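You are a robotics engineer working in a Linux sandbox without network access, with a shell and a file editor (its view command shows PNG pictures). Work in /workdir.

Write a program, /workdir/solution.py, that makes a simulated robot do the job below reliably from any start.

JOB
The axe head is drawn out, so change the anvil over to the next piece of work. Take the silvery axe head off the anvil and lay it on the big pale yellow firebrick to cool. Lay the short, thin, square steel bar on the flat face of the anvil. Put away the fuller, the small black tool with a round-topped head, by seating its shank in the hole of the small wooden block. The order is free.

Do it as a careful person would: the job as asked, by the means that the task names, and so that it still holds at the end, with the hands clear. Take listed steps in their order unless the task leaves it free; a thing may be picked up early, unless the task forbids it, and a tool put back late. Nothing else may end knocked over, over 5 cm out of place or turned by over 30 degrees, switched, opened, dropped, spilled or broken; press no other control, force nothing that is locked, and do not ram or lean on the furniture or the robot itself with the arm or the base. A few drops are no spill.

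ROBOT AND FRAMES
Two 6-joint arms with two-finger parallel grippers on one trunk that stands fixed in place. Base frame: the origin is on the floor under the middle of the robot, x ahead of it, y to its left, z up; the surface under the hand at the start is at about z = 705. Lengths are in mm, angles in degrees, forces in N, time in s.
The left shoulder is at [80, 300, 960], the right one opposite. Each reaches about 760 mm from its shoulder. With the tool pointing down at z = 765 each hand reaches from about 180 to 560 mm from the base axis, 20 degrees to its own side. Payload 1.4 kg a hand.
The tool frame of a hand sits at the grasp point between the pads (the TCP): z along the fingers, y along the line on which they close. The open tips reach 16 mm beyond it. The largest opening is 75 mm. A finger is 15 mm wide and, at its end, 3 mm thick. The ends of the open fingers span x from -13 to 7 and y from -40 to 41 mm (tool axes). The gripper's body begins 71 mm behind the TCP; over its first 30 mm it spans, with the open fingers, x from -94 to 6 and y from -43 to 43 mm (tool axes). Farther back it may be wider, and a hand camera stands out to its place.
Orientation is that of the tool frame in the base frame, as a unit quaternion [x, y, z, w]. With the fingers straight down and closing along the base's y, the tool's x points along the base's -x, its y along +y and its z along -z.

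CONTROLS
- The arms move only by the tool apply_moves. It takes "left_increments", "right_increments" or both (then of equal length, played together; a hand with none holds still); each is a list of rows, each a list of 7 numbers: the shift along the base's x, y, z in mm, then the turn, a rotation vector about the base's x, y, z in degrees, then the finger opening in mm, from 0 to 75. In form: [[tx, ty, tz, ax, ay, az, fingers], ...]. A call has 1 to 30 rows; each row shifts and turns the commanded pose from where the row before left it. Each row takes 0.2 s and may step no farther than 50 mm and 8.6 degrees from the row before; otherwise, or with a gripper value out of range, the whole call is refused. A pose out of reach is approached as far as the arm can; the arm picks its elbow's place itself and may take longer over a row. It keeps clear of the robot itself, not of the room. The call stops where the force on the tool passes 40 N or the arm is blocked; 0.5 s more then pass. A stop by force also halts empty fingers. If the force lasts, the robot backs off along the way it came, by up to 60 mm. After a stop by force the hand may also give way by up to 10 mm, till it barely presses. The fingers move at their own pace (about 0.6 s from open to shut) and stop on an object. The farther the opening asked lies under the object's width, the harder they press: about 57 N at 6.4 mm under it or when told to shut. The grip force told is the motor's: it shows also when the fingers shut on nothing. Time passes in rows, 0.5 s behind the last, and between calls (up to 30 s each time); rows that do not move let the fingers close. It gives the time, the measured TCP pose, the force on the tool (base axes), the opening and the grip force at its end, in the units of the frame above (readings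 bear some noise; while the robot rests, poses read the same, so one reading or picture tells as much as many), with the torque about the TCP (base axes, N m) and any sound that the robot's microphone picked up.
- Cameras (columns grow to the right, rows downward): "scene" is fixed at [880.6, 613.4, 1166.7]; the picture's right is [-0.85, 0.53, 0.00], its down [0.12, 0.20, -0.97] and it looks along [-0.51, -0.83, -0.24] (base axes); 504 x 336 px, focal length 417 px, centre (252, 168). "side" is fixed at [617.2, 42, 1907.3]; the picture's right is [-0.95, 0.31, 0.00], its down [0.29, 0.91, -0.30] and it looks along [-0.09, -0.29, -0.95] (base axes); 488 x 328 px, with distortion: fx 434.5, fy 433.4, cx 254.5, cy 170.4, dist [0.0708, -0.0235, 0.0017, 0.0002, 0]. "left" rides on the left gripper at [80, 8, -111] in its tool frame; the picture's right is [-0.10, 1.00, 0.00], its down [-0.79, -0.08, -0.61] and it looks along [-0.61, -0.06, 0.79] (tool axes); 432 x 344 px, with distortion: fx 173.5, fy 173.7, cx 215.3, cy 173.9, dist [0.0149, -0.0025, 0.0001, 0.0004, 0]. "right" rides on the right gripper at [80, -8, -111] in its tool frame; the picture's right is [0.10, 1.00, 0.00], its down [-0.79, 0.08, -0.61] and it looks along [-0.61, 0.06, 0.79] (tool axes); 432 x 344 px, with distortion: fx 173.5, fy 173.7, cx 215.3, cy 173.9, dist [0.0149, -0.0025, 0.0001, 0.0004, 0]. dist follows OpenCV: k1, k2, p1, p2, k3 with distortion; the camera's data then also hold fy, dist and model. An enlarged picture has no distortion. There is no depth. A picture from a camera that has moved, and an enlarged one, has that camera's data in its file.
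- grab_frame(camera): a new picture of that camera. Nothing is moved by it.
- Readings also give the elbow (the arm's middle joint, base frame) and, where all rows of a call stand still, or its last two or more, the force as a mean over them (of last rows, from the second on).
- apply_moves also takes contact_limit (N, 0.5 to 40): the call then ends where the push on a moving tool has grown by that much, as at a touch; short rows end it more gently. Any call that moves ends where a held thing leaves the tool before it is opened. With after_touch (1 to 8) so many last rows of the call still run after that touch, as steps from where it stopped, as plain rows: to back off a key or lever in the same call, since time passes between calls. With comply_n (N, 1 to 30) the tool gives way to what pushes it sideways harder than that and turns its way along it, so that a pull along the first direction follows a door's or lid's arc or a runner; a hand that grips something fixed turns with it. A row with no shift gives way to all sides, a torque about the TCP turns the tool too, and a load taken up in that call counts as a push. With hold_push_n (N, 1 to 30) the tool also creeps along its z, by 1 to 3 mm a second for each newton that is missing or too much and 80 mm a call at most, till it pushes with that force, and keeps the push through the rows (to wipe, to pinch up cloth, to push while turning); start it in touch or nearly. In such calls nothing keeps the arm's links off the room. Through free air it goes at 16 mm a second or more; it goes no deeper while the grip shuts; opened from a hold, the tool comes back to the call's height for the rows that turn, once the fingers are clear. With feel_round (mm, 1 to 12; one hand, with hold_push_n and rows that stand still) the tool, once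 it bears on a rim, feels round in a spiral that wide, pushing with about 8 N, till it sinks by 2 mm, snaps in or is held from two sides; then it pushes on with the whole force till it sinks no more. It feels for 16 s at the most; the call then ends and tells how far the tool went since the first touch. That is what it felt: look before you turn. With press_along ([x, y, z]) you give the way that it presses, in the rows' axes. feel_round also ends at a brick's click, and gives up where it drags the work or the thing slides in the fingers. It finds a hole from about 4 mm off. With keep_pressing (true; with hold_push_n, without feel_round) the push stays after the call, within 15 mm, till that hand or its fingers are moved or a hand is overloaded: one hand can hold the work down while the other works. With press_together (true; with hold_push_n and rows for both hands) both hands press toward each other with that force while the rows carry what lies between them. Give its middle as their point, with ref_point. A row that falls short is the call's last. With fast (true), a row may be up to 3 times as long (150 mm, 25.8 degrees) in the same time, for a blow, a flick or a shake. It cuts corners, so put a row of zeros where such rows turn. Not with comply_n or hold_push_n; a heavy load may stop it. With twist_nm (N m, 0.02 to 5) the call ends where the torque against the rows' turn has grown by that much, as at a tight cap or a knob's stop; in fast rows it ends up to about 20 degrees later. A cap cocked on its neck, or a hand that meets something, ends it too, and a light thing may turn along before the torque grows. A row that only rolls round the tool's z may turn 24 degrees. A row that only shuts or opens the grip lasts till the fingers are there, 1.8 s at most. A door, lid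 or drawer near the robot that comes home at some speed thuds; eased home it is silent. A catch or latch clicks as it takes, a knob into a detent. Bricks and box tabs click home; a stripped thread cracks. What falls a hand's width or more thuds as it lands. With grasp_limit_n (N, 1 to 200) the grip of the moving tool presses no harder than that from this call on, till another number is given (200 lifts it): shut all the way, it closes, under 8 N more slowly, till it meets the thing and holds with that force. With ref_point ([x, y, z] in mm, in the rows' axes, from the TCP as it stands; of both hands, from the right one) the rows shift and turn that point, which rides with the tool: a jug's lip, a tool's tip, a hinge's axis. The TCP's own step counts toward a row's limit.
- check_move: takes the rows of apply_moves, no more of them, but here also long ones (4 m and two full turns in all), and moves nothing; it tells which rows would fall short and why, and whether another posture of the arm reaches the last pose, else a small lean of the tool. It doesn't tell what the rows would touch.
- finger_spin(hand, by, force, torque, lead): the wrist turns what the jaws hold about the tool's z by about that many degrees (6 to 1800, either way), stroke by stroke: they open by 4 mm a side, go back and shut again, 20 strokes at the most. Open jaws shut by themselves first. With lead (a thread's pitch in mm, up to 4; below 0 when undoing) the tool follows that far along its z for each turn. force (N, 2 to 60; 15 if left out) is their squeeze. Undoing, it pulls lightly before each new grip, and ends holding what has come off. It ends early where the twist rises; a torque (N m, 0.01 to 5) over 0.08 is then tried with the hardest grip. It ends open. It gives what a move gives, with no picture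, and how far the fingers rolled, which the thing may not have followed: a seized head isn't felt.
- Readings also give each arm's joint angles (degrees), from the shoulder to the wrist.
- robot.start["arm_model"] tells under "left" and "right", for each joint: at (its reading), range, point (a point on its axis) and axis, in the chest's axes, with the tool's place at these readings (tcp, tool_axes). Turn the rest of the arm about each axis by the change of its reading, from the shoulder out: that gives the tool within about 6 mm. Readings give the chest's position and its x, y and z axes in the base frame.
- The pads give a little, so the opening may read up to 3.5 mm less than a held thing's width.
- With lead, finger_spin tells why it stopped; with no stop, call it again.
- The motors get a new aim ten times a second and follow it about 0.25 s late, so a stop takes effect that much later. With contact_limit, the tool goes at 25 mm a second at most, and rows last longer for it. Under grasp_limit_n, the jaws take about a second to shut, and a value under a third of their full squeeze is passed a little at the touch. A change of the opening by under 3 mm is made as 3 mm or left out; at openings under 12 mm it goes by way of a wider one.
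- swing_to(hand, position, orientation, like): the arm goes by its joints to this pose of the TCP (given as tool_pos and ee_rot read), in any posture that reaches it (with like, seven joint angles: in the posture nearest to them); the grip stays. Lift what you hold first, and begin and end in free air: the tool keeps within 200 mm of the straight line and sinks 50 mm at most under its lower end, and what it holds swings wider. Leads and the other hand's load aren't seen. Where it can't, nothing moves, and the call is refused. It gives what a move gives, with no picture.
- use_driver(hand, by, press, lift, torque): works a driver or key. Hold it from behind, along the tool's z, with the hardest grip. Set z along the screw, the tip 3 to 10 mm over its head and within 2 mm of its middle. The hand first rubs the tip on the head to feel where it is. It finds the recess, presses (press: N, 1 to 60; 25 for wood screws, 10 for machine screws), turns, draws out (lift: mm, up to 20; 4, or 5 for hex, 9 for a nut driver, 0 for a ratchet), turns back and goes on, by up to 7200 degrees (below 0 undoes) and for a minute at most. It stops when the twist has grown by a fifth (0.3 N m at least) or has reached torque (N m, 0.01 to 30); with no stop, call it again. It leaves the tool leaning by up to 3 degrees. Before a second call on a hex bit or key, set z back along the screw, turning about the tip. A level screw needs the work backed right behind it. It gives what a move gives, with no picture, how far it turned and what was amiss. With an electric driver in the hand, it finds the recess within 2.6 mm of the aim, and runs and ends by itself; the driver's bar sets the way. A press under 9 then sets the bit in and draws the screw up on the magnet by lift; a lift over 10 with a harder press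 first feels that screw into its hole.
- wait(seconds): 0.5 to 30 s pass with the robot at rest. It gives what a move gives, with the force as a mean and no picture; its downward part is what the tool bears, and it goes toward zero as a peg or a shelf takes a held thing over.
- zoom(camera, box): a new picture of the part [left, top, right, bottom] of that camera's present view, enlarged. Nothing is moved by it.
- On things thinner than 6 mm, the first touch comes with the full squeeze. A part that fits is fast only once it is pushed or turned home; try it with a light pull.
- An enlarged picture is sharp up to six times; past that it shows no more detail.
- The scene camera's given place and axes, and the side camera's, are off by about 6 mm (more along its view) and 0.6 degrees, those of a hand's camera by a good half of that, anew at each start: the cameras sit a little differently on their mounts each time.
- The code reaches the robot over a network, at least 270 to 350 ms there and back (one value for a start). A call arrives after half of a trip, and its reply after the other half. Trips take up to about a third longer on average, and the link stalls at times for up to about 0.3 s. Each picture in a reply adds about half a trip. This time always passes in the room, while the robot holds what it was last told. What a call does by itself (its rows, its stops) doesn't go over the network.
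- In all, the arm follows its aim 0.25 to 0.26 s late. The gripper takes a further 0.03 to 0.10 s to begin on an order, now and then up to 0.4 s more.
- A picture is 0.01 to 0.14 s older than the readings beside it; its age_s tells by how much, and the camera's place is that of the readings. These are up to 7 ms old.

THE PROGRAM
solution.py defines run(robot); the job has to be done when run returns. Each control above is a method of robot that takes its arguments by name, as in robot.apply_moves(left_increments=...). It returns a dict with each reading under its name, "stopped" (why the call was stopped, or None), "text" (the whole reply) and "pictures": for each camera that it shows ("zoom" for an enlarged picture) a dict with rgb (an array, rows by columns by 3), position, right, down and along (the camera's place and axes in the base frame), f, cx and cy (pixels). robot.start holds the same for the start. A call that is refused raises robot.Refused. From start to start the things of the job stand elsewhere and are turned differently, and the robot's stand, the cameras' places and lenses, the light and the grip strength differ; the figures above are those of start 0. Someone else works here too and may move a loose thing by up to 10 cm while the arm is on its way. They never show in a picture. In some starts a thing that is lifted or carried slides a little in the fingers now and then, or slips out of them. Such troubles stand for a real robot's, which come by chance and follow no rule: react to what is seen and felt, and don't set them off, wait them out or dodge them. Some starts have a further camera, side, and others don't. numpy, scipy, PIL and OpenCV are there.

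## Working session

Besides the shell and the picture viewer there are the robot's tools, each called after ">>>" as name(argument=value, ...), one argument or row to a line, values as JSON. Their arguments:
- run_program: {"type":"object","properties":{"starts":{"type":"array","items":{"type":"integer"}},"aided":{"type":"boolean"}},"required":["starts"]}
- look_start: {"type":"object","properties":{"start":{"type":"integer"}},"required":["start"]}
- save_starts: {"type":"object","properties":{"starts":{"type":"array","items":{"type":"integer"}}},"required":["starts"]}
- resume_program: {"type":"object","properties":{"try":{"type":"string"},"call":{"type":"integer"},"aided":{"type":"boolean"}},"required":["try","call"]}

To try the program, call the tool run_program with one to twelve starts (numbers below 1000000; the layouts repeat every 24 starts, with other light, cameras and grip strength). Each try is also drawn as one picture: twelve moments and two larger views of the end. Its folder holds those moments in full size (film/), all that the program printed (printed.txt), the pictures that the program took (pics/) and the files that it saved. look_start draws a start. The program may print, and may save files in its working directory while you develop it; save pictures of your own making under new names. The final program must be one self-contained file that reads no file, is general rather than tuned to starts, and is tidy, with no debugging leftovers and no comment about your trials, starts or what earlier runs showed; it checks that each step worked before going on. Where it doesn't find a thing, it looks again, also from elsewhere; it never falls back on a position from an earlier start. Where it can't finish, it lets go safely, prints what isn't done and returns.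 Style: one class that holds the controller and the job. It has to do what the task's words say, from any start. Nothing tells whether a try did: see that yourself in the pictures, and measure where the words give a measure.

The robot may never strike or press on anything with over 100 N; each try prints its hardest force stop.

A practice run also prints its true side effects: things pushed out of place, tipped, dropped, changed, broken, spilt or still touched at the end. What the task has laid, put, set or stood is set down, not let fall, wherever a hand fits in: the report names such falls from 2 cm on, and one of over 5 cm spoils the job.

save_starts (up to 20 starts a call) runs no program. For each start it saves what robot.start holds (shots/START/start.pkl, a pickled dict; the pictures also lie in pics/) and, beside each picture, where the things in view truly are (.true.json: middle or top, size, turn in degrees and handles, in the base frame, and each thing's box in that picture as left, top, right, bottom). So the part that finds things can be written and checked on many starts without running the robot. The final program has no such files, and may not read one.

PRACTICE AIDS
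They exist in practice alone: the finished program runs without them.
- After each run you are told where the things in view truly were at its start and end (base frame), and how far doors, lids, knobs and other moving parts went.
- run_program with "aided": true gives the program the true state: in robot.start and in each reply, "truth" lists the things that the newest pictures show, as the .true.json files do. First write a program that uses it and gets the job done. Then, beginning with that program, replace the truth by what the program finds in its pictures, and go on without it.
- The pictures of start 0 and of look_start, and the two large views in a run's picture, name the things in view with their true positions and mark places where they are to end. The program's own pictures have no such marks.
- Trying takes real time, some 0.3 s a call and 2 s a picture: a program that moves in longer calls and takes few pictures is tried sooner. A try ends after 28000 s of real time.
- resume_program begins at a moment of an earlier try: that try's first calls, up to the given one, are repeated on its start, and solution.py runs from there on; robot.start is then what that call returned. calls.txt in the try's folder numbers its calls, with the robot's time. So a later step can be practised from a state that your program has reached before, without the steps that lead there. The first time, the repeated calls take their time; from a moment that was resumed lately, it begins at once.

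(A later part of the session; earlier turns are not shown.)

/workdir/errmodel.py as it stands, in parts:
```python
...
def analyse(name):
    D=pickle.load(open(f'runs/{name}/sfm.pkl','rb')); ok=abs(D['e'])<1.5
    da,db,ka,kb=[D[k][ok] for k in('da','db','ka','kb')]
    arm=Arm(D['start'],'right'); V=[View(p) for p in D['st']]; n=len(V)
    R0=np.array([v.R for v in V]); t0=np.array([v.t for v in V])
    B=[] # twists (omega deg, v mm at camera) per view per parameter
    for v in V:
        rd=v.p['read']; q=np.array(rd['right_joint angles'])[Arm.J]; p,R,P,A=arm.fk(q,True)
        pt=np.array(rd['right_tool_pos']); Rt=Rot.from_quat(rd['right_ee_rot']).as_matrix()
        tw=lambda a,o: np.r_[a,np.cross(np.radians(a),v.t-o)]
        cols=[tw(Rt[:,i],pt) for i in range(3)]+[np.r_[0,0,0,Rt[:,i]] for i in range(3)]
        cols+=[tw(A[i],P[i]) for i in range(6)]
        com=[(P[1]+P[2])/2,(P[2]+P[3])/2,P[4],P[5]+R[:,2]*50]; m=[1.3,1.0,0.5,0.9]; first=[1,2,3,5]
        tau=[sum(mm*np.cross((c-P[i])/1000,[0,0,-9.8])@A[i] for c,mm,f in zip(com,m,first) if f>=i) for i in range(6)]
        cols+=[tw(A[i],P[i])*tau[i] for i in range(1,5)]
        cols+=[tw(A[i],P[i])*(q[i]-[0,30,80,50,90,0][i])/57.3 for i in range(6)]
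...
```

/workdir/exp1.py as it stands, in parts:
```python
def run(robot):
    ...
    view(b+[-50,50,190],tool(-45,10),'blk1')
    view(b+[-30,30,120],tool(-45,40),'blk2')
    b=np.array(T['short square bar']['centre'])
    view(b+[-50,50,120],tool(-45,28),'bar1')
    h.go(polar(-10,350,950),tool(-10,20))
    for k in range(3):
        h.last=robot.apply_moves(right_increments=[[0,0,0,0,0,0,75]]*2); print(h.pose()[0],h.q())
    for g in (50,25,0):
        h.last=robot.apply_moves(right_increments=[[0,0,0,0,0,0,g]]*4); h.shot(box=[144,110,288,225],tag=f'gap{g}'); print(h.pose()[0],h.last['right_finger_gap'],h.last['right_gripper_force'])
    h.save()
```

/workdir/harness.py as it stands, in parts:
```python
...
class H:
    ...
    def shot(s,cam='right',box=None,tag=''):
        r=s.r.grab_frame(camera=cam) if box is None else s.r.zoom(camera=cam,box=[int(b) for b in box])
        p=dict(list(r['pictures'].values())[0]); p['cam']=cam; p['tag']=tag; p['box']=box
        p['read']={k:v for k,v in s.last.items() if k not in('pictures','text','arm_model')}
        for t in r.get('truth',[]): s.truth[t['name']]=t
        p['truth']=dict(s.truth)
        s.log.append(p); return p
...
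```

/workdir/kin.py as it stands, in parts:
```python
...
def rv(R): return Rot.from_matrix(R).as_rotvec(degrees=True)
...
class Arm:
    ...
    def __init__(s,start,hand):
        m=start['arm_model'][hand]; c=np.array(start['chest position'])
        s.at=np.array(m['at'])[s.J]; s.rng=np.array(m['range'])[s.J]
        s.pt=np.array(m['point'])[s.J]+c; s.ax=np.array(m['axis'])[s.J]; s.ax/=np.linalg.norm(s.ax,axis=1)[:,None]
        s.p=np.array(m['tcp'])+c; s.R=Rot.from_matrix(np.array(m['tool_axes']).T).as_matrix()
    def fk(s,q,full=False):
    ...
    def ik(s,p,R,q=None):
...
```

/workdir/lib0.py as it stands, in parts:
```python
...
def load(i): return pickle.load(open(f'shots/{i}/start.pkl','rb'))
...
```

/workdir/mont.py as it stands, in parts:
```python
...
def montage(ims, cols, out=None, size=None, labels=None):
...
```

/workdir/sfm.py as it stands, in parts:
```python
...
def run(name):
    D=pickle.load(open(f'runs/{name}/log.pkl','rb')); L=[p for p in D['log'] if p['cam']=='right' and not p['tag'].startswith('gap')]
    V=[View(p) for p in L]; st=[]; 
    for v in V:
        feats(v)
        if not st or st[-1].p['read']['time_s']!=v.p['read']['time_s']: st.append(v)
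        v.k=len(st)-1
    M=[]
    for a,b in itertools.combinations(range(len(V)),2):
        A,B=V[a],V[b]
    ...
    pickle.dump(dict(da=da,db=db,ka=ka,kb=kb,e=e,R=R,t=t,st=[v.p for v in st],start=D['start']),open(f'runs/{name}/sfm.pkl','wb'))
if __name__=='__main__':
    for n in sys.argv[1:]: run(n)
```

View /workdir/pics/a.png

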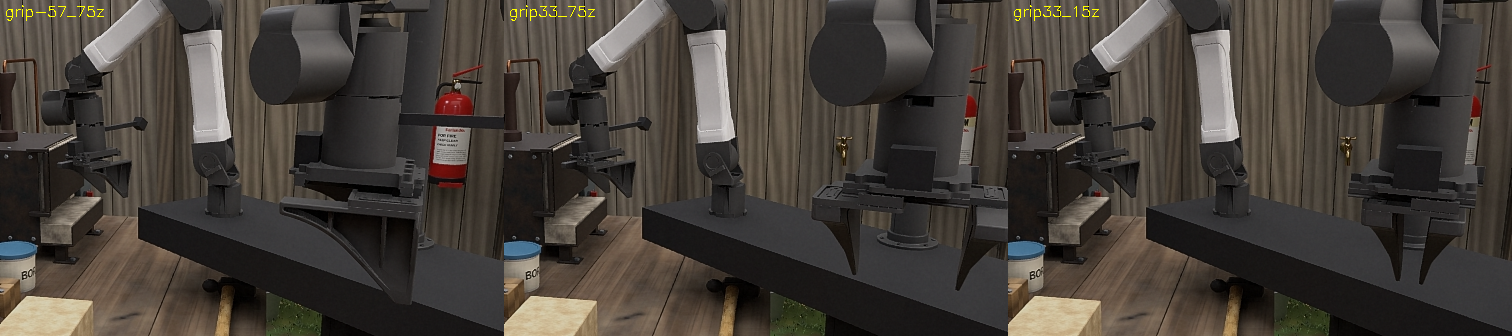

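View /workdir/pics/b.png

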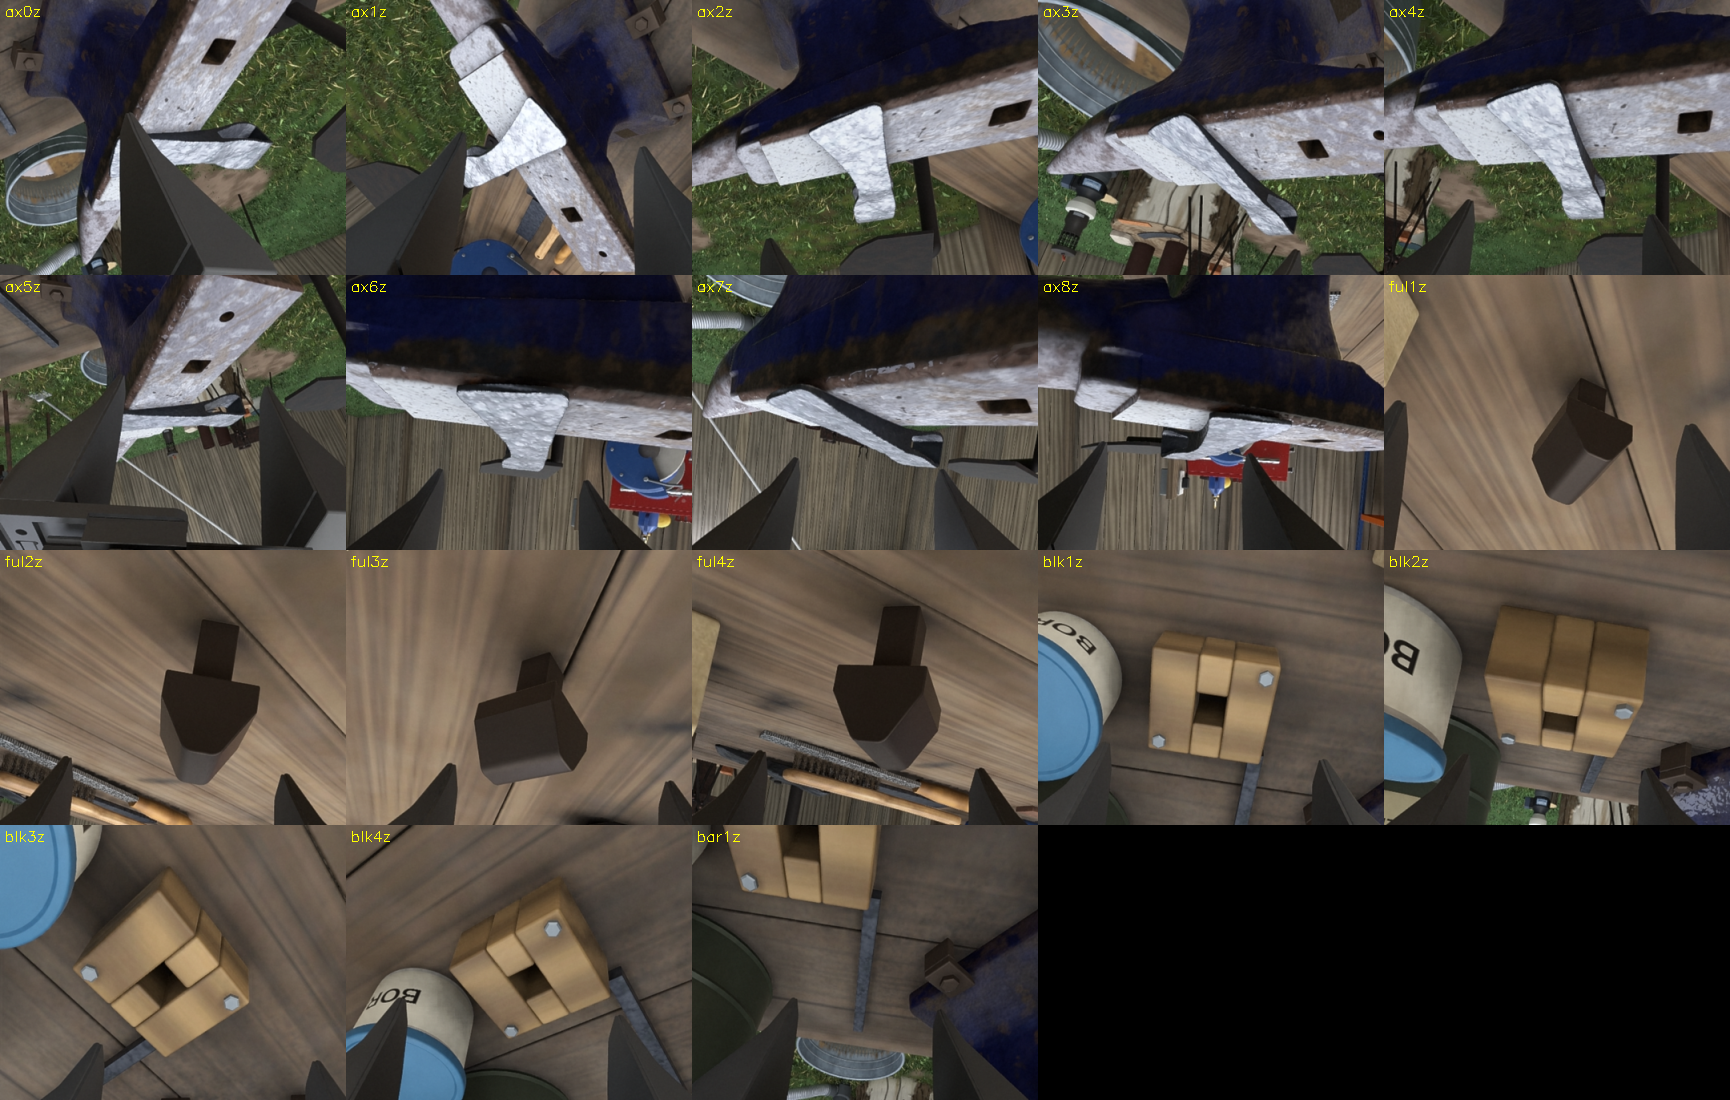

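```bash
cd /workdir; python3 -c "
import pickle
from kin import *
np.set_printoptions(precision=1,suppress=True,linewidth=170)
D=pickle.load(open('runs/007_start0/log.pkl','rb')); a=Arm(D['start'],'right')
for f in pickle.load(open('runs/007_start0/fric.pkl','rb'))[:26]:
    if f['hand']!='right': continue
    q,e=a.ik(f['p'],f['R'],f['q']); print('q',f['q'],'q-qc',f['q']-q,'perr',f['pose'][0]-f['p'],'rerr',rv(f['pose'][1]@f['R'].T),round(e,1),f['stopped'] or '')
"
```

```text
q [-59.1   2.6 104.5  74.3  90.6 -58.7] q-qc [-0.2  0.8  0.4 -0.4  0.   0.1] perr [-0.8 -0.3 -4.9] rerr [ 0.7  0.3 -0.2] 0.0 
q [-30.2  11.7  70.5  77.7  89.6  -0.3] q-qc [-0.2 -0.2  0.2 -0.  -0.4 -0.3] perr [-0.6 -0.2  0.3] rerr [ 0.1 -0.2  0.2] 0.0 
q [-5.2 11.1 71.4 77.1 89.7  0.1] q-qc [-0.2 -0.8  1.1 -0.6 -0.3  0.1] perr [-1.8  0.  -0.4] rerr [ 0.3 -0.3 -0.2] 0.0 
q [19.9 10.9 71.1 77.3 89.6  0.2] q-qc [-0.1 -1.   0.8 -0.4 -0.4  0.2] perr [-1.9 -0.3  2. ] rerr [ 0.7 -0.4 -0.2] 0.0 
q [24.9 22.6 72.  84.6 89.9  0.1] q-qc [-0.1 -0.8  0.2 -0.3 -0.1  0.1] perr [-0.3 -0.2  3. ] rerr [ 0.4 -0.7 -0.2] 0.0 
q [-15.1  22.6  72.5  84.7  90.3  -0.4] q-qc [-0.1 -0.8  0.7 -0.2  0.3 -0.4] perr [-3.1 -1.3  1.4] rerr [-0.4 -0.1  0.2] 0.0 
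q [-11.3  25.   65.3  70.3  87.6  64. ] q-qc [-0.4  0.5 -0.   0.  -0.4 -0.4] perr [ 0.1 -1.7 -3.5] rerr [0.3 0.5 0.3] 0.0 
q [-16.   29.1  52.6  66.4  87.  -75. ] q-qc [ 0.3  1.1 -0.7  0.5  0.4  0.3] perr [ 2.   0.4 -6.3] rerr [ 0.1  1.  -0.1] 0.0 
q [-24.8  37.9  29.6  74.1  89.8  -0.4] q-qc [ 0.2 -0.3  0.2 -0.3 -0.2 -0.4] perr [1.2 1.9 1.7] rerr [-0.1 -0.3  0.7] 0.0 
q [ 12.8  42.4  19.2  79.5 103.4  18.2] q-qc [-0.2 -3.   3.7 -3.7 -0.5 -0.3] perr [ 3.1  0.2 11.9] rerr [ 1.  -3.   0.4] 1.1 
q [-8.9 46.6 27.6 68.4 90.4  0.3] q-qc [ 0.1 -0.1 -1.2 -0.   0.4  0.3] perr [ 2.1 -0.3  8.8] rerr [-0.4 -1.4 -0.4] 0.0 
q [  7.   33.4  65.1  46.9 109.8  65.3] q-qc [-0.   0.8  0.1 -0.  -0.1 -0.3] perr [ 0.5 -0.3 -7.3] rerr [-0.2  0.9  0.3] 0.0 
q [-17.   35.7  73.   16.1  66.9 -15.6] q-qc [ 0.1 -0.7  0.3 -0.1  0.4  0.2] perr [-0.7 -0.5  4.6] rerr [-0.2 -0.3 -0.4] 0.0 
q [ -0.4  34.   77.7  13.1 114.5  16.3] q-qc [-0.1 -0.8  0.2 -0.4 -0.4 -0.5] perr [ 0.2 -1.   7.2] rerr [-0.2 -0.8  0.3] 0.0 
q [-27.3  64.6  19.1  56.   43.1 -42.2] q-qc [ 0.7  0.6 -2.9 -1.7  2.2  3.8] perr [3.  2.9 8. ] rerr [-0.7 -1.2 -2.7] 9.8 
q [ 1.6  6.5 95.7 47.8 92.4  2.6] q-qc [ 1.6  0.9 -0.8 -0.1  2.4  2.6] perr [ 4.2  5.5 -0.4] rerr [-0.8 -0.1 -1.9] 0.0 
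q [36.7 39.6 74.8 51.2 96.4 17.4] q-qc [ 1.   0.6 -1.7  1.2  2.4  2.2] perr [1.5 3.3 2.9] rerr [-1.4 -1.1 -1.8] 0.0 
q [ 42.7  46.8  84.8  15.7 118.4  36.3] q-qc [ 0.7  0.6 -3.2  3.8  1.8  2.5] perr [1.6 5.4 8. ] rerr [-0.1 -0.3 -2.1] 0.0 
q [ 32.   45.2  79.5  27.1  78.5 -23.1] q-qc [ 1.1 -0.6  0.1 -0.9  2.6  2.7] perr [1.2 5.6 4.5] rerr [-0.5 -1.3 -2.3] 0.0 
q [ 47.2  57.5  64.5  38.7 131.4  62. ] q-qc [ 0.4  2.3 -5.7  5.6  0.8  3.2] perr [1.6 5.3 3.7] rerr [-0.1  0.1 -2.1] 0.0 
q [  1.6  11.7 100.9  43.4  92.9   3.1] q-qc [ 1.6  1.1  0.1 -0.3  2.9  3.1] perr [ 0.6  4.6 -7.6] rerr [-1.5  1.  -2.4] 0.0 
q [-21.3  42.2  66.7  71.3  91.9  24.6] q-qc [ 1.3  0.7 -2.1  1.6  1.9  2.2] perr [4.5 3.3 3.6] rerr [-1.8  0.7 -0.9] 0.0 
```

```bash
cd /workdir; mkdir -p src; cat > src/a_kin.py <<'E'
"""Change the anvil over: axe head to the firebrick, bar to the anvil, fuller to its block.

The hand cameras do all the seeing.  Matched features calibrate each arm, the things are found
by fitting their shapes to the pictures, and every grasp and set-down is planned from those fits.
Lengths are in mm and angles in degrees; a pose is a 4 x 4 matrix in the base frame.
"""
from itertools import product
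from types import SimpleNamespace as Record

import cv2
import numpy as np
from scipy import ndimage
from scipy.spatial import ConvexHull, cKDTree
from scipy.spatial.transform import Rotation

X, Y, Z = np.eye(3)
JOINTS = [0, 1, 3, 4, 5, 6]
FRICTION_LAG = np.array([0.2, 0.8, 0.8, 0.4, 0.38, 0.33])
LINK_KG = (1.3, 1.0, 0.5, 0.9)


# ---------------------------------------------------------------- geometry

def unit(v):
    return v / np.maximum(np.linalg.norm(v, axis=-1, keepdims=True), 1e-12)


def dot(a, b):
    return (a * b).sum(-1)


def wrap(angle, period=360.0):
    return (angle + period / 2) % period - period / 2


def pose(place=(0, 0, 0), turn=(0, 0, 0)):
    """Poses from places and rotation vectors."""
    place, turn = np.broadcast_arrays(np.asarray(place, float), np.asarray(turn, float))
    out = np.zeros(place.shape[:-1] + (4, 4))
    matrices = Rotation.from_rotvec(np.radians(turn).reshape(-1, 3)).as_matrix()
    out[..., :3, :3] = matrices.reshape(place.shape + (3,))
    out[..., :3, 3] = place
    out[..., 3, 3] = 1
    return out


def spin(axis, angle, through=(0, 0, 0)):
    """Turns about an axis through a point."""
    out = pose(turn=np.asarray(angle, float)[..., None] * axis)
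    out[..., :3, 3] = through - turned(out, through)
    return out


def turned(frame, vectors):
    return (frame[..., :3, :3] @ np.asarray(vectors, float)[..., None])[..., 0]


def placed(frame, points):
    return turned(frame, points) + frame[..., :3, 3]


def inverse(frame):
    out = np.zeros_like(frame)
    out[..., :3, :3] = np.swapaxes(frame[..., :3, :3], -1, -2)
    out[..., :3, 3] = -turned(out, frame[..., :3, 3])
    out[..., 3, 3] = 1
    return out


def turn_between(a, b):
    """Rotation vectors, in base axes, that take poses a to poses b."""
    change = b[..., :3, :3] @ np.swapaxes(a[..., :3, :3], -1, -2)
    turns = Rotation.from_matrix(change.reshape(-1, 3, 3)).as_rotvec(degrees=True)
    return turns.reshape(change.shape[:-1])


def angle_about(axis, a, b):
    return np.degrees(np.arctan2(dot(axis, np.cross(a, b)), dot(a, b) - dot(a, axis) * dot(b, axis)))


def hand_pose(place, heading, lean, roll=0.0):
    """The tool leaning from straight down toward a heading, then rolled about its own z."""
    return pose(place) @ spin(Z, heading) @ spin(Y, 180 - np.asarray(lean, float)) @ spin(Z, roll)


def between(a, b, step=30.0, turn=6.0):
    """Poses along the straight way from a to b, without a."""
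    shift, rotation = b[:3, 3] - a[:3, 3], turn_between(a, b)
    count = max(1, int(np.ceil(max(np.linalg.norm(shift) / step, np.linalg.norm(rotation) / turn))))
    share = np.arange(1, count + 1)[:, None] / count
    out = pose(turn=share * rotation) @ a
    out[:, :3, 3] = a[:3, 3] + share * shift
    return out


# ---------------------------------------------------------------- arm kinematics

def arm_from(start, hand):
    model, chest = start["arm_model"][hand], np.array(start["chest position"])
    arm = Record(name=hand, at=np.array(model["at"])[JOINTS], limits=np.array(model["range"])[JOINTS],
                 points=np.array(model["point"])[JOINTS] + chest, axes=unit(np.array(model["axis"])[JOINTS]))
    axes = Rotation.from_matrix(np.array(model["tool_axes"]).T).as_rotvec(degrees=True)
    arm.tool = pose(np.array(model["tcp"]) + chest, axes)
    arm.base = arm.points[0]
    arm.wrist = arm.points[4] + arm.axes[4] * dot(arm.points[5] - arm.points[4], arm.axes[4])
    return arm


def forward(arm, q):
    """Tool poses, and the joints' points and axes, for joint angles."""
    frame, points, axes = pose(np.zeros(np.shape(q)[:-1] + (3,))), [], []
    for i in range(6):
        points.append(placed(frame, arm.points[i]))
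        axes.append(turned(frame, arm.axes[i]))
        frame = frame @ spin(arm.axes[i], q[..., i] - arm.at[i], arm.points[i])
    return frame @ arm.tool, np.stack(points, -2), np.stack(axes, -2)


def backward(arm, tool):
    """Joint angles (elbow up) for tool poses; the elbow angle goes negative beyond the reach."""
    (a1, a2, _, _, a5, a6), (p1, p2, p3, p4) = arm.axes, arm.points[:4]
    motion = tool @ inverse(arm.tool)
    d1 = angle_about(a1, arm.wrist - p1, placed(motion, arm.wrist) - p1)
    motion = spin(a1, -d1, p1) @ motion
    roll_axis = turned(motion, a6)
    side = np.degrees(np.arcsin(np.clip(dot(roll_axis, a2), -1, 1)) - np.arcsin(dot(a6, a2)))
    d5 = side * np.sign(dot(np.cross(a5, a6), a2))
    pitch = angle_about(a2, turned(spin(a5, d5), a6), roll_axis)
    d6 = angle_about(a6, a5, turned(inverse(spin(a2, pitch) @ spin(a5, d5)) @ motion, a5))
    span = placed(motion, arm.wrist) - turned(spin(a2, pitch), arm.wrist - p4) - p2
    upper, fore, length = np.linalg.norm(p3 - p2), np.linalg.norm(p4 - p3), np.linalg.norm(span, axis=-1)
    bend = np.degrees(np.arccos(np.clip((length ** 2 - upper ** 2 - fore ** 2) / (2 * upper * fore), -1, 1)))
    d3 = bend - angle_about(a2, p3 - p2, p4 - p3)
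    d2 = angle_about(a2, p3 - p2 + turned(spin(a2, d3), p4 - p3), span)
    q = wrap(arm.at + np.stack([d1, d2, d3, pitch - d2 - d3, d5, d6], -1))
    q[..., 2] = arm.at[2] + d3 - np.maximum(length - upper - fore, 0)
    return q


def gravity_torques(arm, q, load):
    """Torques (N m) that the links and a load (kg) at the TCP put on the joints."""
    tool, points, axes = forward(arm, q)
    p = np.moveaxis(points, -2, 0)
    centres = [(p[1] + p[2]) / 2, (p[2] + p[3]) / 2, p[4], p[5] + 50 * tool[..., :3, 2], tool[..., :3, 3]]
    torques = np.zeros(np.shape(q))
    for centre, kg, last in zip(centres, LINK_KG + (load,), (1, 2, 3, 5, 5)):
        moment = dot(np.cross(centre[..., None, :] - points, -0.0098 * Z), axes)
        torques += np.asarray(kg)[..., None] * moment * (np.arange(6) <= last)
    return torques

E
python3 -c "
import pickle,sys
exec(open('src/a_kin.py').read())
np.set_printoptions(precision=2,suppress=True,linewidth=170)
D=pickle.load(open('runs/007_start0/log.pkl','rb'))
F=pickle.load(open('runs/007_start0/fric.pkl','rb'))
for hand in ('left','right'):
  a=arm_from(D['start'],hand)
  q=np.array([f['q'] for f in F if f['hand']==hand]); P=np.array([f['pose'][0] for f in F if f['hand']==hand])
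  T=forward(a,q)[0]; print(hand,'fk err',(T[:,:3,3]-P).mean(0),(T[:,:3,3]-P).std(0),abs(T[:,:3,3]-P).max())
  q=np.random.default_rng(0).uniform([-80,0,10,-80,10,-110],[80,90,150,80,170,110],(2000,6)); T=forward(a,q)[0]; q2=backward(a,T); T2=forward(a,q2)[0]
  ok=np.linalg.norm(placed(T@inverse(a.tool),a.wrist)[:,:2]-a.base[:2],axis=1)>150
  print(np.percentile(abs(q2-q).max(1)[ok],[50,90,99]),np.percentile(abs(T2-T)[ok][:,:3,3].max(1),[50,99,100]))
  print(gravity_torques(a,a.at,0),gravity_torques(a,q[:2],np.array([0,1.])))
"
```

```text
left fk err [-0.3   0.03  0.13] [0.07 0.17 0.13] 0.42726946071633165
[0.01 0.05 4.  ] [0.03 0.06 0.24]
[ 0.    8.26  4.71  0.2  -0.   -0.  ] [[ 0.    4.26  1.02 -1.06  0.46 -0.  ]
 [ 0.   12.65  3.11 -1.69 -1.57 -0.35]]
right fk err [-0.1   0.05  0.09] [0.2  0.25 0.28] 0.7293711748609439
[0.02 0.09 4.26] [0.05 0.14 0.55]
[ 0.    5.34  4.5   0.17 -0.01  0.  ] [[ 0.    4.26  1.01 -1.06  0.46  0.  ]
 [ 0.   12.65  3.11 -1.69 -1.57 -0.35]]
```

```bash
cd /workdir; cat > src/b_cal.py <<'E'

# ---------------------------------------------------------------- solids

def solid(points):
    """A convex solid: its corners, face planes and the edges with the two faces beside each."""
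    hull = ConvexHull(np.asarray(points, float))
    edges = [(*(set(hull.simplices[i]) & set(hull.simplices[j])), i, j)
             for i, others in enumerate(hull.neighbors) for j in others
             if i < j and dot(hull.equations[i, :3], hull.equations[j, :3]) < 0.9995]
    edges = np.array(edges)
    return Record(corners=hull.points[hull.vertices], planes=np.unique(hull.equations.round(5), axis=0),
                  ends=hull.points[edges[:, :2]], sides=hull.equations[edges[:, 2:], :3])


def corners(xs, ys, zs):
    return list(product(xs, ys, zs))


def depth_outside(solids, points):
    """How far points lie outside the nearest of some solids (negative inside)."""
    return np.min([(points @ s.planes[:, :3].T + s.planes[:, 3]).max(-1) for s in solids], axis=0)


def hidden(solids, eye, points, slack=1.0):
    """Which points are screened from the eye by solids (all in one frame)."""
    out = np.zeros(points.shape[:-1], bool)
    for s in solids:
        height = s.planes[:, :3] @ eye + s.planes[:, 3] + slack
        rate = (points - eye) @ s.planes[:, :3].T
        meet = -height / np.where(np.abs(rate) < 1e-9, 1e-9, rate)
        enter, leave = np.where(rate < 0, meet, 0).max(-1), np.where(rate < 0, 1, meet).min(-1)
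        out |= np.maximum(enter, 0) < np.minimum(leave, 1)
    return out


def hand_solids(gap):
    """The gripper in its tool frame: finger tips, finger roots, slides, body and wrist."""
    sections = [(16, -9, 3.5), (-6, -17, 8), (-34, -40, 17), (-58, -90, 33), (-74, -94, 33)]
    parts = [solid([p for z, x, thick in pair for p in corners((x, 7), (side * gap / 2, side * (gap / 2 + thick)), [z])])
             for pair in zip(sections, sections[1:]) for side in (-1, 1)]
    return parts + [solid(corners((-94, 8), (-46, 46), (-101, -66))), solid(corners((-80, -8), (-36, 36), (-200, -101)))]


# ---------------------------------------------------------------- pictures

def view_from(picture, camera):
    """A pinhole view; its pose (right, down, along) is filled in by the calibration."""
    rgb, f, centre = picture["rgb"], float(picture["f"]), np.array([picture["cx"], picture["cy"]], float)
    if picture.get("dist") is not None:
        lens = np.array([[f, 0, centre[0]], [0, f, centre[1]], [0, 0, 1]])
        real = lens.copy()
        real[1, 1] = picture.get("fy", f)
        maps = cv2.initUndistortRectifyMap(real, np.array(picture["dist"], float), None, lens, rgb.shape[1::-1], cv2.CV_32FC1)
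        rgb = cv2.remap(rgb, *maps, cv2.INTER_CUBIC, borderMode=cv2.BORDER_REPLICATE)
    return Record(rgb=rgb, f=f, centre=centre, size=np.array(rgb.shape[1::-1]), pose=camera)


def reported_camera(picture):
    axes = np.column_stack([picture[k] for k in ("right", "down", "along")])
    return pose(picture["position"], Rotation.from_matrix(axes).as_rotvec(degrees=True))


def project(view, points):
    local = (points - view.pose[:3, 3]) @ view.pose[:3, :3]
    return view.f * local[..., :2] / np.maximum(local[..., 2:], 1e-3) + view.centre


def sight_lines(view, pixels):
    """Unit rays through pixels, in the camera's axes."""
    return unit(np.concatenate([(pixels - view.centre) / view.f, np.ones(pixels.shape[:-1] + (1,))], -1))


def sample(image, pixels):
    """Bilinear samples of an image at pixels of any shape; zero outside it."""
    flat = np.clip(pixels.reshape(-1, 2), -1e4, 1e4).astype(np.float32)
    padded = np.resize(flat, (len(flat) // 1024 + 1, 1024, 2))
    values = cv2.remap(image, padded, None, cv2.INTER_LINEAR)
    return values.reshape((-1,) + image.shape[2:])[:len(flat)].reshape(pixels.shape[:-1] + image.shape[2:])


def shadow_of(view, solids, frame):
    """The pixels that solids cover."""
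    mask = np.zeros(view.rgb.shape[:2], np.uint8)
    for s in solids:
        points = placed(frame, s.corners)
        if ((points - view.pose[:3, 3]) @ view.pose[:3, 2]).min() > 5:
            cv2.fillConvexPoly(mask, cv2.convexHull(np.int32(project(view, points) * 8)), 1, shift=3)
    return mask


def find_features(view):
    grey = np.uint8(255 * (cv2.cvtColor(view.rgb, cv2.COLOR_RGB2GRAY) / 255) ** 0.6)
    sift = cv2.SIFT_create(900, contrastThreshold=0.008, edgeThreshold=8, enable_precise_upscale=True)
    spots, marks = sift.detectAndCompute(grey, np.uint8(view.clear > 0.5))
    if len(spots) < 2:
        return np.zeros((0, 3)), np.zeros((0, 128), np.float32)
    return sight_lines(view, np.array([s.pt for s in spots])), np.sqrt(marks / marks.sum(1, keepdims=True))


def match_features(a, b, gate):
    """Pairs of rays that show the same spot, agreeing with the known poses within a gate (radians)."""
    if min(len(a.rays), len(b.rays)) < 10:
        return np.zeros((0, 2, 3))
    likeness = a.marks @ b.marks.T
    best = likeness.argmax(1)
    second, first = np.sqrt(np.maximum(2 - 2 * np.partition(likeness, -2, axis=1)[:, -2:], 1e-9)).T
    keep = (first < 0.8 * second) & (likeness.argmax(0)[best] == np.arange(len(best)))
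    pairs = np.stack([a.rays[keep], b.rays[best[keep]]], 1)
    pairs = pairs[np.abs(match_errors(pairs, a.pose, b.pose, 0)[:, 0]) < gate]
    if len(pairs) < 10:
        return pairs[:0]
    if gate > 0.02:
        flat = pairs[..., :2] / pairs[..., 2:]
        _, good = cv2.findEssentialMat(flat[:, 0].copy(), flat[:, 1].copy(), np.eye(3), cv2.USAC_MAGSAC, 0.999, 0.006)
        pairs = pairs[:0] if good is None or good.sum() < 10 else pairs[good.ravel() > 0]
    return pairs[::len(pairs) // 120 + 1]


def match_errors(pairs, a, b, bench):
    """Per pair of rays, the angle by which they miss each other and by which they miss the bench top."""
    ray_a, ray_b, eye_a, eye_b = turned(a, pairs[:, 0]), turned(b, pairs[:, 1]), a[..., :3, 3], b[..., :3, 3]
    normal_a, normal_b = np.cross(ray_a, unit(eye_b - eye_a)), np.cross(ray_b, unit(eye_b - eye_a))
    miss = dot(normal_a, ray_b) / np.sqrt(dot(normal_a, normal_a) + dot(normal_b, normal_b) + 1e-9)
    on_bench = eye_a + ray_a * ((bench - eye_a[..., 2]) / np.minimum(ray_a[:, 2], -1e-3))[:, None]
    return np.stack([miss, 0.7 * dot(unit(on_bench - eye_b), np.cross(unit(normal_b), ray_b))], -1)


def triangulate(pairs, a, b):
    """The points where pairs of rays meet, and the sines of the angles between them."""
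    ray_a, ray_b, line = turned(a, pairs[:, 0]), turned(b, pairs[:, 1]), b[..., :3, 3] - a[..., :3, 3]
    normal = np.cross(ray_a, ray_b)
    reach = dot(np.cross(line, ray_b), normal) / np.maximum(dot(normal, normal), 1e-9)
    return a[..., :3, 3] + ray_a * reach[:, None], np.sqrt(dot(normal, normal)) * (reach > 0)


# ---------------------------------------------------------------- arm calibration

# joint offsets, joint sag per N m, joint play, camera shift, camera turn, bench height
ERROR_SPREAD = np.array([0.3, 1.5, 2, 2.5, 2.5, 2.5] + [1e-3, 0.06, 0.1, 0.4, 0.4, 0.4] + [1e-3] * 6
                        + [3.5] * 3 + [0.35] * 3 + [5.0])
STATION_SPREAD = 0.15
BENCH_Z = 705.0


def joint_errors(arm, q, load):
    """True minus read joint angles."""
    torques = gravity_torques(arm, q, load)
    return arm.error[:6] + arm.error[6:12] * torques + arm.error[12:18] * np.tanh(torques / 0.2)


def station_cameras(arm):
    """True camera poses at the arm's picture stations, and how each joint would move them."""
    q, load, slack, mount = (np.array([getattr(s, k) for s in arm.stations]) for k in ("q", "load", "slack", "mount"))
    tool, points, axes = forward(arm, q + joint_errors(arm, q, load) + slack)
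    cameras = tool @ mount @ pose(arm.error[18:21], arm.error[21:24])
    by_joint = np.concatenate([np.cross(np.radians(axes), cameras[:, None, :3, 3] - points), axes], -1)
    return cameras, np.swapaxes(by_joint, 1, 2), gravity_torques(arm, q, load)


def calibrate(arm, scales):
    """Adjust the arm's errors till the matched features meet, at shrinking robust scales (radians)."""
    count, known = len(arm.stations), len(ERROR_SPREAD)
    weight = np.concatenate([ERROR_SPREAD, np.full(6 * count, STATION_SPREAD)]) ** -2.0
    first, second = arm.links.T
    for scale in scales if len(arm.pairs) else ():
        cameras, by_joint, torques = station_cameras(arm)
        bench = BENCH_Z + arm.error[-1]
        errors = match_errors(arm.pairs, cameras[first], cameras[second], bench)
        slopes = np.zeros(errors.shape + (13,))
        for k, step in enumerate(np.eye(6) * 1e-3):
            moved = pose(turn=step[3:]) @ cameras
            moved[:, :3, 3] = cameras[:, :3, 3] + step[:3]
            slopes[..., k] = match_errors(arm.pairs, moved[first], cameras[second], bench)
            slopes[..., 6 + k] = match_errors(arm.pairs, cameras[first], moved[second], bench)
        slopes[..., 12] = match_errors(arm.pairs, cameras[first], cameras[second], bench + 1e-3)
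        slopes = (slopes - errors[..., None]) * 1e3
        trust = 0.25 / (scale * (1 + (errors / scale / 1.5) ** 2)) ** 2
        trust[:, 1] *= (np.abs(errors[:, 0]) < 3 * scale) * (scale < 0.005)
        columns = np.column_stack([6 * first[:, None] + np.arange(6), 6 * second[:, None] + np.arange(6),
                                   np.full(len(first), 6 * count)])
        size = 6 * count + 1
        normal = np.bincount((columns[:, :, None] * size + columns[:, None]).ravel(),
                             np.einsum("nr,nri,nrj->nij", trust, slopes, slopes).ravel(), size * size).reshape(size, size)
        pull = np.bincount(columns.ravel(), np.einsum("nr,nri->ni", trust * errors, slopes).ravel(), size)
        chain = np.zeros((size, known + 6 * count))
        chain[-1, known - 1] = 1
        for i, (camera, joints, torque) in enumerate(zip(cameras, by_joint, torques)):
            rows = slice(6 * i, 6 * i + 6)
            chain[rows, :18] = np.hstack([joints, joints * torque, joints * np.tanh(torque / 0.2)])
            chain[rows, 18:24] = np.kron(np.eye(2), camera[:3, :3])
            chain[rows, known + 6 * i:known + 6 * i + 6] = joints
        state = np.concatenate([arm.error] + [s.slack for s in arm.stations])
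        state -= np.linalg.solve(chain.T @ normal @ chain + np.diag(weight), chain.T @ pull + weight * state)
        arm.error = state[:known]
        for station, slack in zip(arm.stations, state[known:].reshape(-1, 6)):
            station.slack = slack
    for station, camera in zip(arm.stations, station_cameras(arm)[0]):
        for view in station.views:
            view.pose = camera

E
cat > t_cal.py <<'E'
import pickle,sys,time
exec(open('src/a_kin.py').read()); exec(open('src/b_cal.py').read())
np.set_printoptions(precision=2,suppress=True,linewidth=190)
def build(name,hand='right',verbose=True):
    D=pickle.load(open(f'runs/{name}/log.pkl','rb')); arm=arm_from(D['start'],hand)
    arm.error=np.zeros(len(ERROR_SPREAD)); arm.stations=[]; arm.views=[]; pairs=[];links=[]; t=None
    for p in D['log']:
        if p['cam']!=hand or p['tag'].startswith('gap'): continue
        rd=p['read']; q=np.array(rd[hand+'_joint angles'])[JOINTS]; cam=reported_camera(p)
        if rd['time_s']!=t:
            t=rd['time_s']; arm.stations.append(Record(q=q,load=0.,slack=np.zeros(6),mount=inverse(forward(arm,q)[0])@cam,views=[],tag=p['tag']))
        v=view_from(p,cam); v.station=len(arm.stations)-1; v.tag=p['tag']; v.p=p; arm.stations[-1].views.append(v)
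        m=shadow_of(v,hand_solids(rd[hand+'_finger_gap']),forward(arm,q)[0]); k=int(v.f*0.035)*2+1
        v.clear=1-cv2.dilate(m,np.ones((k,k))).astype(np.float32); v.m=m
        v.rays,v.marks=find_features(v)
        for o in arm.views:
            if o.station!=v.station:
                pr=match_features(o,v,0.1); pairs.append(pr); links+=[(o.station,v.station)]*len(pr)
        arm.views.append(v)
    arm.pairs=np.concatenate(pairs); arm.links=np.array(links); arm.D=D
    return arm
def report(arm,full=False):
    C=station_cameras(arm)[0]; e=match_errors(arm.pairs,C[arm.links[:,0]],C[arm.links[:,1]],BENCH_Z+arm.error[-1])
    print(' n',len(e),'med',np.median(abs(e[:,0]))*250,'onbench',np.mean(abs(e[:,1])<0.003),'slack rms',np.sqrt((np.array([s.slack for s in arm.stations])**2).mean(0)))
    print('  off',arm.error[:6],'sag',arm.error[6:12],'play',arm.error[12:18],'\n  cam',arm.error[18:24],'bench',arm.error[-1])
    if full:
        for s in arm.stations: print('   ',s.tag.ljust(8),s.slack,s.q,gravity_torques(arm,s.q,0))
SC=[0.04,0.02,0.01,0.006,0.004,0.003,0.002,0.002,0.0015,0.0015,0.0015]
if __name__=='__main__':
  for name in sys.argv[1:]:
    t0=time.time(); arm=build(name); t1=time.time()
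    ERROR_SPREAD[12:18]=1e-3
    calibrate(arm,SC); print(name,t1-t0,time.time()-t1); report(arm,name.startswith('007'))
    ERROR_SPREAD[12:18]=[1e-3,1e-3,1e-3,0.3,0.3,0.3]; calibrate(arm,SC[-6:]); report(arm)
    pickle.dump(arm,open(f'runs/{name}/arm.pkl','wb'))
    from mont import montage
    ims=[]
    for v in arm.views[:6]:
        im=v.rgb[...,::-1].copy(); cv2.drawContours(im,cv2.findContours(v.m,cv2.RETR_LIST,cv2.CHAIN_APPROX_NONE)[0],-1,(0,255,0),1); ims.append(im)
    montage(ims,3,'pics/a.png')
E
python3 t_cal.py 007_start0 005_start1 005_start5
```

```text
007_start0 4.7141852378845215 0.28969573974609375
 n 3280 med 0.29586052364765636 onbench 0.1448170731707317 slack rms [0.08 0.05 0.06 0.05 0.05 0.06]
  off [ 0.    1.04 -0.71  3.21  1.92 -2.31] sag [ 0.    0.07 -0.08  0.35 -0.02 -0.  ] play [ 0.  0. -0.  0.  0. -0.] 
  cam [ 0.44  0.65 -3.5   0.06  0.17  0.07] bench -4.45909118550322
    s20_-30  [-0.08 -0.04  0.05  0.11  0.03  0.14] [-30.2  11.7  70.5  77.7  89.6  -0.3] [ 0.    6.76  5.16  0.79  0.01 -0.  ]
    s20_-5   [-0.05 -0.06  0.03  0.09 -0.01  0.03] [-5.2 11.1 71.4 77.1 89.7  0.1] [ 0.    6.69  5.17  0.8   0.   -0.  ]
    s20_20   [ 0.02  0.01  0.02  0.03  0.05 -0.  ] [19.9 10.9 71.1 77.3 89.6  0.2] [ 0.    6.66  5.17  0.81  0.01 -0.  ]
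    s0_25    [-0.04 -0.03 -0.04 -0.07  0.01 -0.01] [24.9 22.6 72.  84.6 89.9  0.1] [ 0.    7.89  4.85  0.22  0.   -0.  ]
    s0_-15   [-0.    0.02 -0.03 -0.04 -0.01 -0.04] [-15.1  22.6  72.5  84.7  90.3  -0.4] [ 0.    7.88  4.84  0.2  -0.   -0.  ]
    ax0      [-0.11  0.06  0.01 -0.    0.03 -0.03] [-11.3  25.   65.3  70.3  87.6  64. ] [ 0.    8.67  5.34  0.77  0.03 -0.  ]
    ax1      [ 0.03 -0.03 -0.09 -0.04  0.08  0.  ] [-16.   29.1  52.6  66.4  87.  -75. ] [ 0.    9.29  5.45  1.1   0.03 -0.  ]
    ax2      [ 0.02 -0.03 -0.09 -0.06 -0.09  0.1 ] [-24.8  37.9  29.6  74.1  89.8  -0.4] [ 0.    9.88  5.04  1.25  0.   -0.  ]
    ax3      [-0.    0.02  0.01  0.01  0.01  0.01] [ 12.8  42.4  19.2  79.5 103.4  18.2] [ 0.   10.05  4.73  1.25 -0.14 -0.  ]
    ax4      [-0.02 -0.05  0.01 -0.05  0.06 -0.07] [-8.9 46.6 27.6 68.4 90.4  0.3] [ 0.   11.05  5.31  1.23 -0.   -0.  ]
    ax5      [-0.08  0.   -0.02  0.03  0.04 -0.  ] [  7.   33.4  65.1  46.9 109.8  65.3] [ 0.   10.16  5.81  1.14 -0.21 -0.  ]
    ax6      [-0.   -0.06 -0.06 -0.    0.02 -0.  ] [-17.   35.7  73.   16.1  66.9 -15.6] [ 0.   10.8   6.19  1.51  0.17 -0.  ]
    ax7      [-0.07 -0.04 -0.04 -0.04  0.    0.03] [ -0.4  34.   77.7  13.1 114.5  16.3] [ 0.   10.57  6.16  1.51 -0.18 -0.  ]
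    ax8      [ 0.02  0.18  0.12  0.06  0.02 -0.01] [-27.3  64.6  19.1  56.   43.1 -42.2] [ 0.   12.68  5.55  1.14  0.42 -0.  ]
    ful1     [-0.04 -0.01 -0.02  0.    0.08 -0.14] [36.7 39.6 74.8 51.2 96.4 17.4] [ 0.   10.27  5.24  0.63 -0.08 -0.  ]
    ful2     [ 0.05  0.01 -0.04 -0.02  0.   -0.05] [ 42.7  46.8  84.8  15.7 118.4  36.3] [ 0.   10.98  5.22  1.07 -0.3  -0.  ]
    ful3     [ 0.07 -0.05 -0.02  0.01 -0.05  0.02] [ 32.   45.2  79.5  27.1  78.5 -23.1] [ 0.   10.99  5.39  1.    0.13 -0.  ]
    ful4     [-0.08 -0.06  0.    0.02  0.03  0.05] [ 47.2  57.5  64.5  38.7 131.4  62. ] [ 0.   11.82  5.17  0.7  -0.47 -0.  ]
    blk1     [ 0.14  0.04 -0.07 -0.07 -0.04 -0.08] [-21.3  42.2  66.7  71.3  91.9  24.6] [ 0.   10.17  4.87  0.19 -0.02 -0.  ]
    blk2     [-0.04  0.05  0.1   0.04  0.03 -0.05] [-12.3  20.1 127.6  -1.2 111.9  27.8] [ 0.    7.2   4.49  1.11 -0.23 -0.  ]
    blk3     [ 0.12  0.05  0.1   0.02 -0.09 -0.05] [-18.4  30.   90.8  48.9  89.2 -16.6] [ 0.    8.94  5.    0.51  0.01 -0.  ]
    blk4     [-0.06  0.01  0.09  0.02 -0.08  0.09] [-16.7  33.7  84.8  59.3  99.9  69.5] [ 0.    9.18  4.8   0.26 -0.13 -0.  ]
    bar1     [ 0.22  0.05 -0.03 -0.03 -0.11  0.07] [-17.6  47.5  70.6  43.3 102.   27.2] [ 0.   11.11  5.29  0.74 -0.15 -0.  ]
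 n 3280 med 0.29214910854536735 onbench 0.14817073170731707 slack rms [0.08 0.05 0.06 0.04 0.05 0.06]
  off [ 0.    1.1  -0.71  3.05  1.93 -2.32] sag [ 0.    0.07 -0.08  0.33 -0.04 -0.  ] play [ 0.    0.   -0.    0.17  0.02 -0.  ] 
  cam [ 0.47  0.78 -3.4   0.07  0.17  0.06] bench -5.330995282836951
005_start1 4.060765981674194 0.4489438533782959
 n 5147 med 0.2308687264679165 onbench 0.20691665047600544 slack rms [0.12 0.06 0.03 0.05 0.07 0.06]
  off [0.   0.04 0.57 2.71 0.18 3.69] sag [ 0.    0.04  0.02  0.45  0.21 -0.  ] play [ 0.  0.  0.  0.  0. -0.] 
  cam [ 0.27  0.49 -3.73 -0.05 -0.03  0.06] bench -0.0067924987866642625
 n 5147 med 0.22983895948216881 onbench 0.20808237808432095 slack rms [0.12 0.06 0.03 0.05 0.06 0.06]
  off [0.   0.03 0.6  2.56 0.19 3.69] sag [ 0.    0.04  0.02  0.42  0.01 -0.  ] play [ 0.    0.    0.    0.2   0.18 -0.  ] 
  cam [ 0.31  0.39 -3.55 -0.07 -0.02  0.07] bench -0.21002314825542043
005_start5 3.622669219970703 0.2480621337890625
 n 3313 med 0.2697073869121508 onbench 0.20042257772411712 slack rms [0.1  0.03 0.02 0.03 0.07 0.05]
  off [0.   0.18 0.73 1.07 1.63 3.  ] sag [ 0.    0.03  0.02  0.36  0.17 -0.  ] play [ 0.  0.  0.  0.  0. -0.] 
  cam [-0.54  0.83  9.26  0.13 -0.07  0.03] bench -1.1609644282672098
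 n 3313 med 0.267335698822777 onbench 0.20253546634470268 slack rms [0.11 0.04 0.02 0.03 0.07 0.05]
  off [0.   0.16 0.69 1.06 1.62 2.99] sag [ 0.    0.03  0.02  0.34  0.01 -0.  ] play [ 0.    0.    0.    0.08  0.15 -0.  ] 
  cam [-0.53  0.87  9.52  0.13 -0.06  0.03] bench -0.9039447019030871
```

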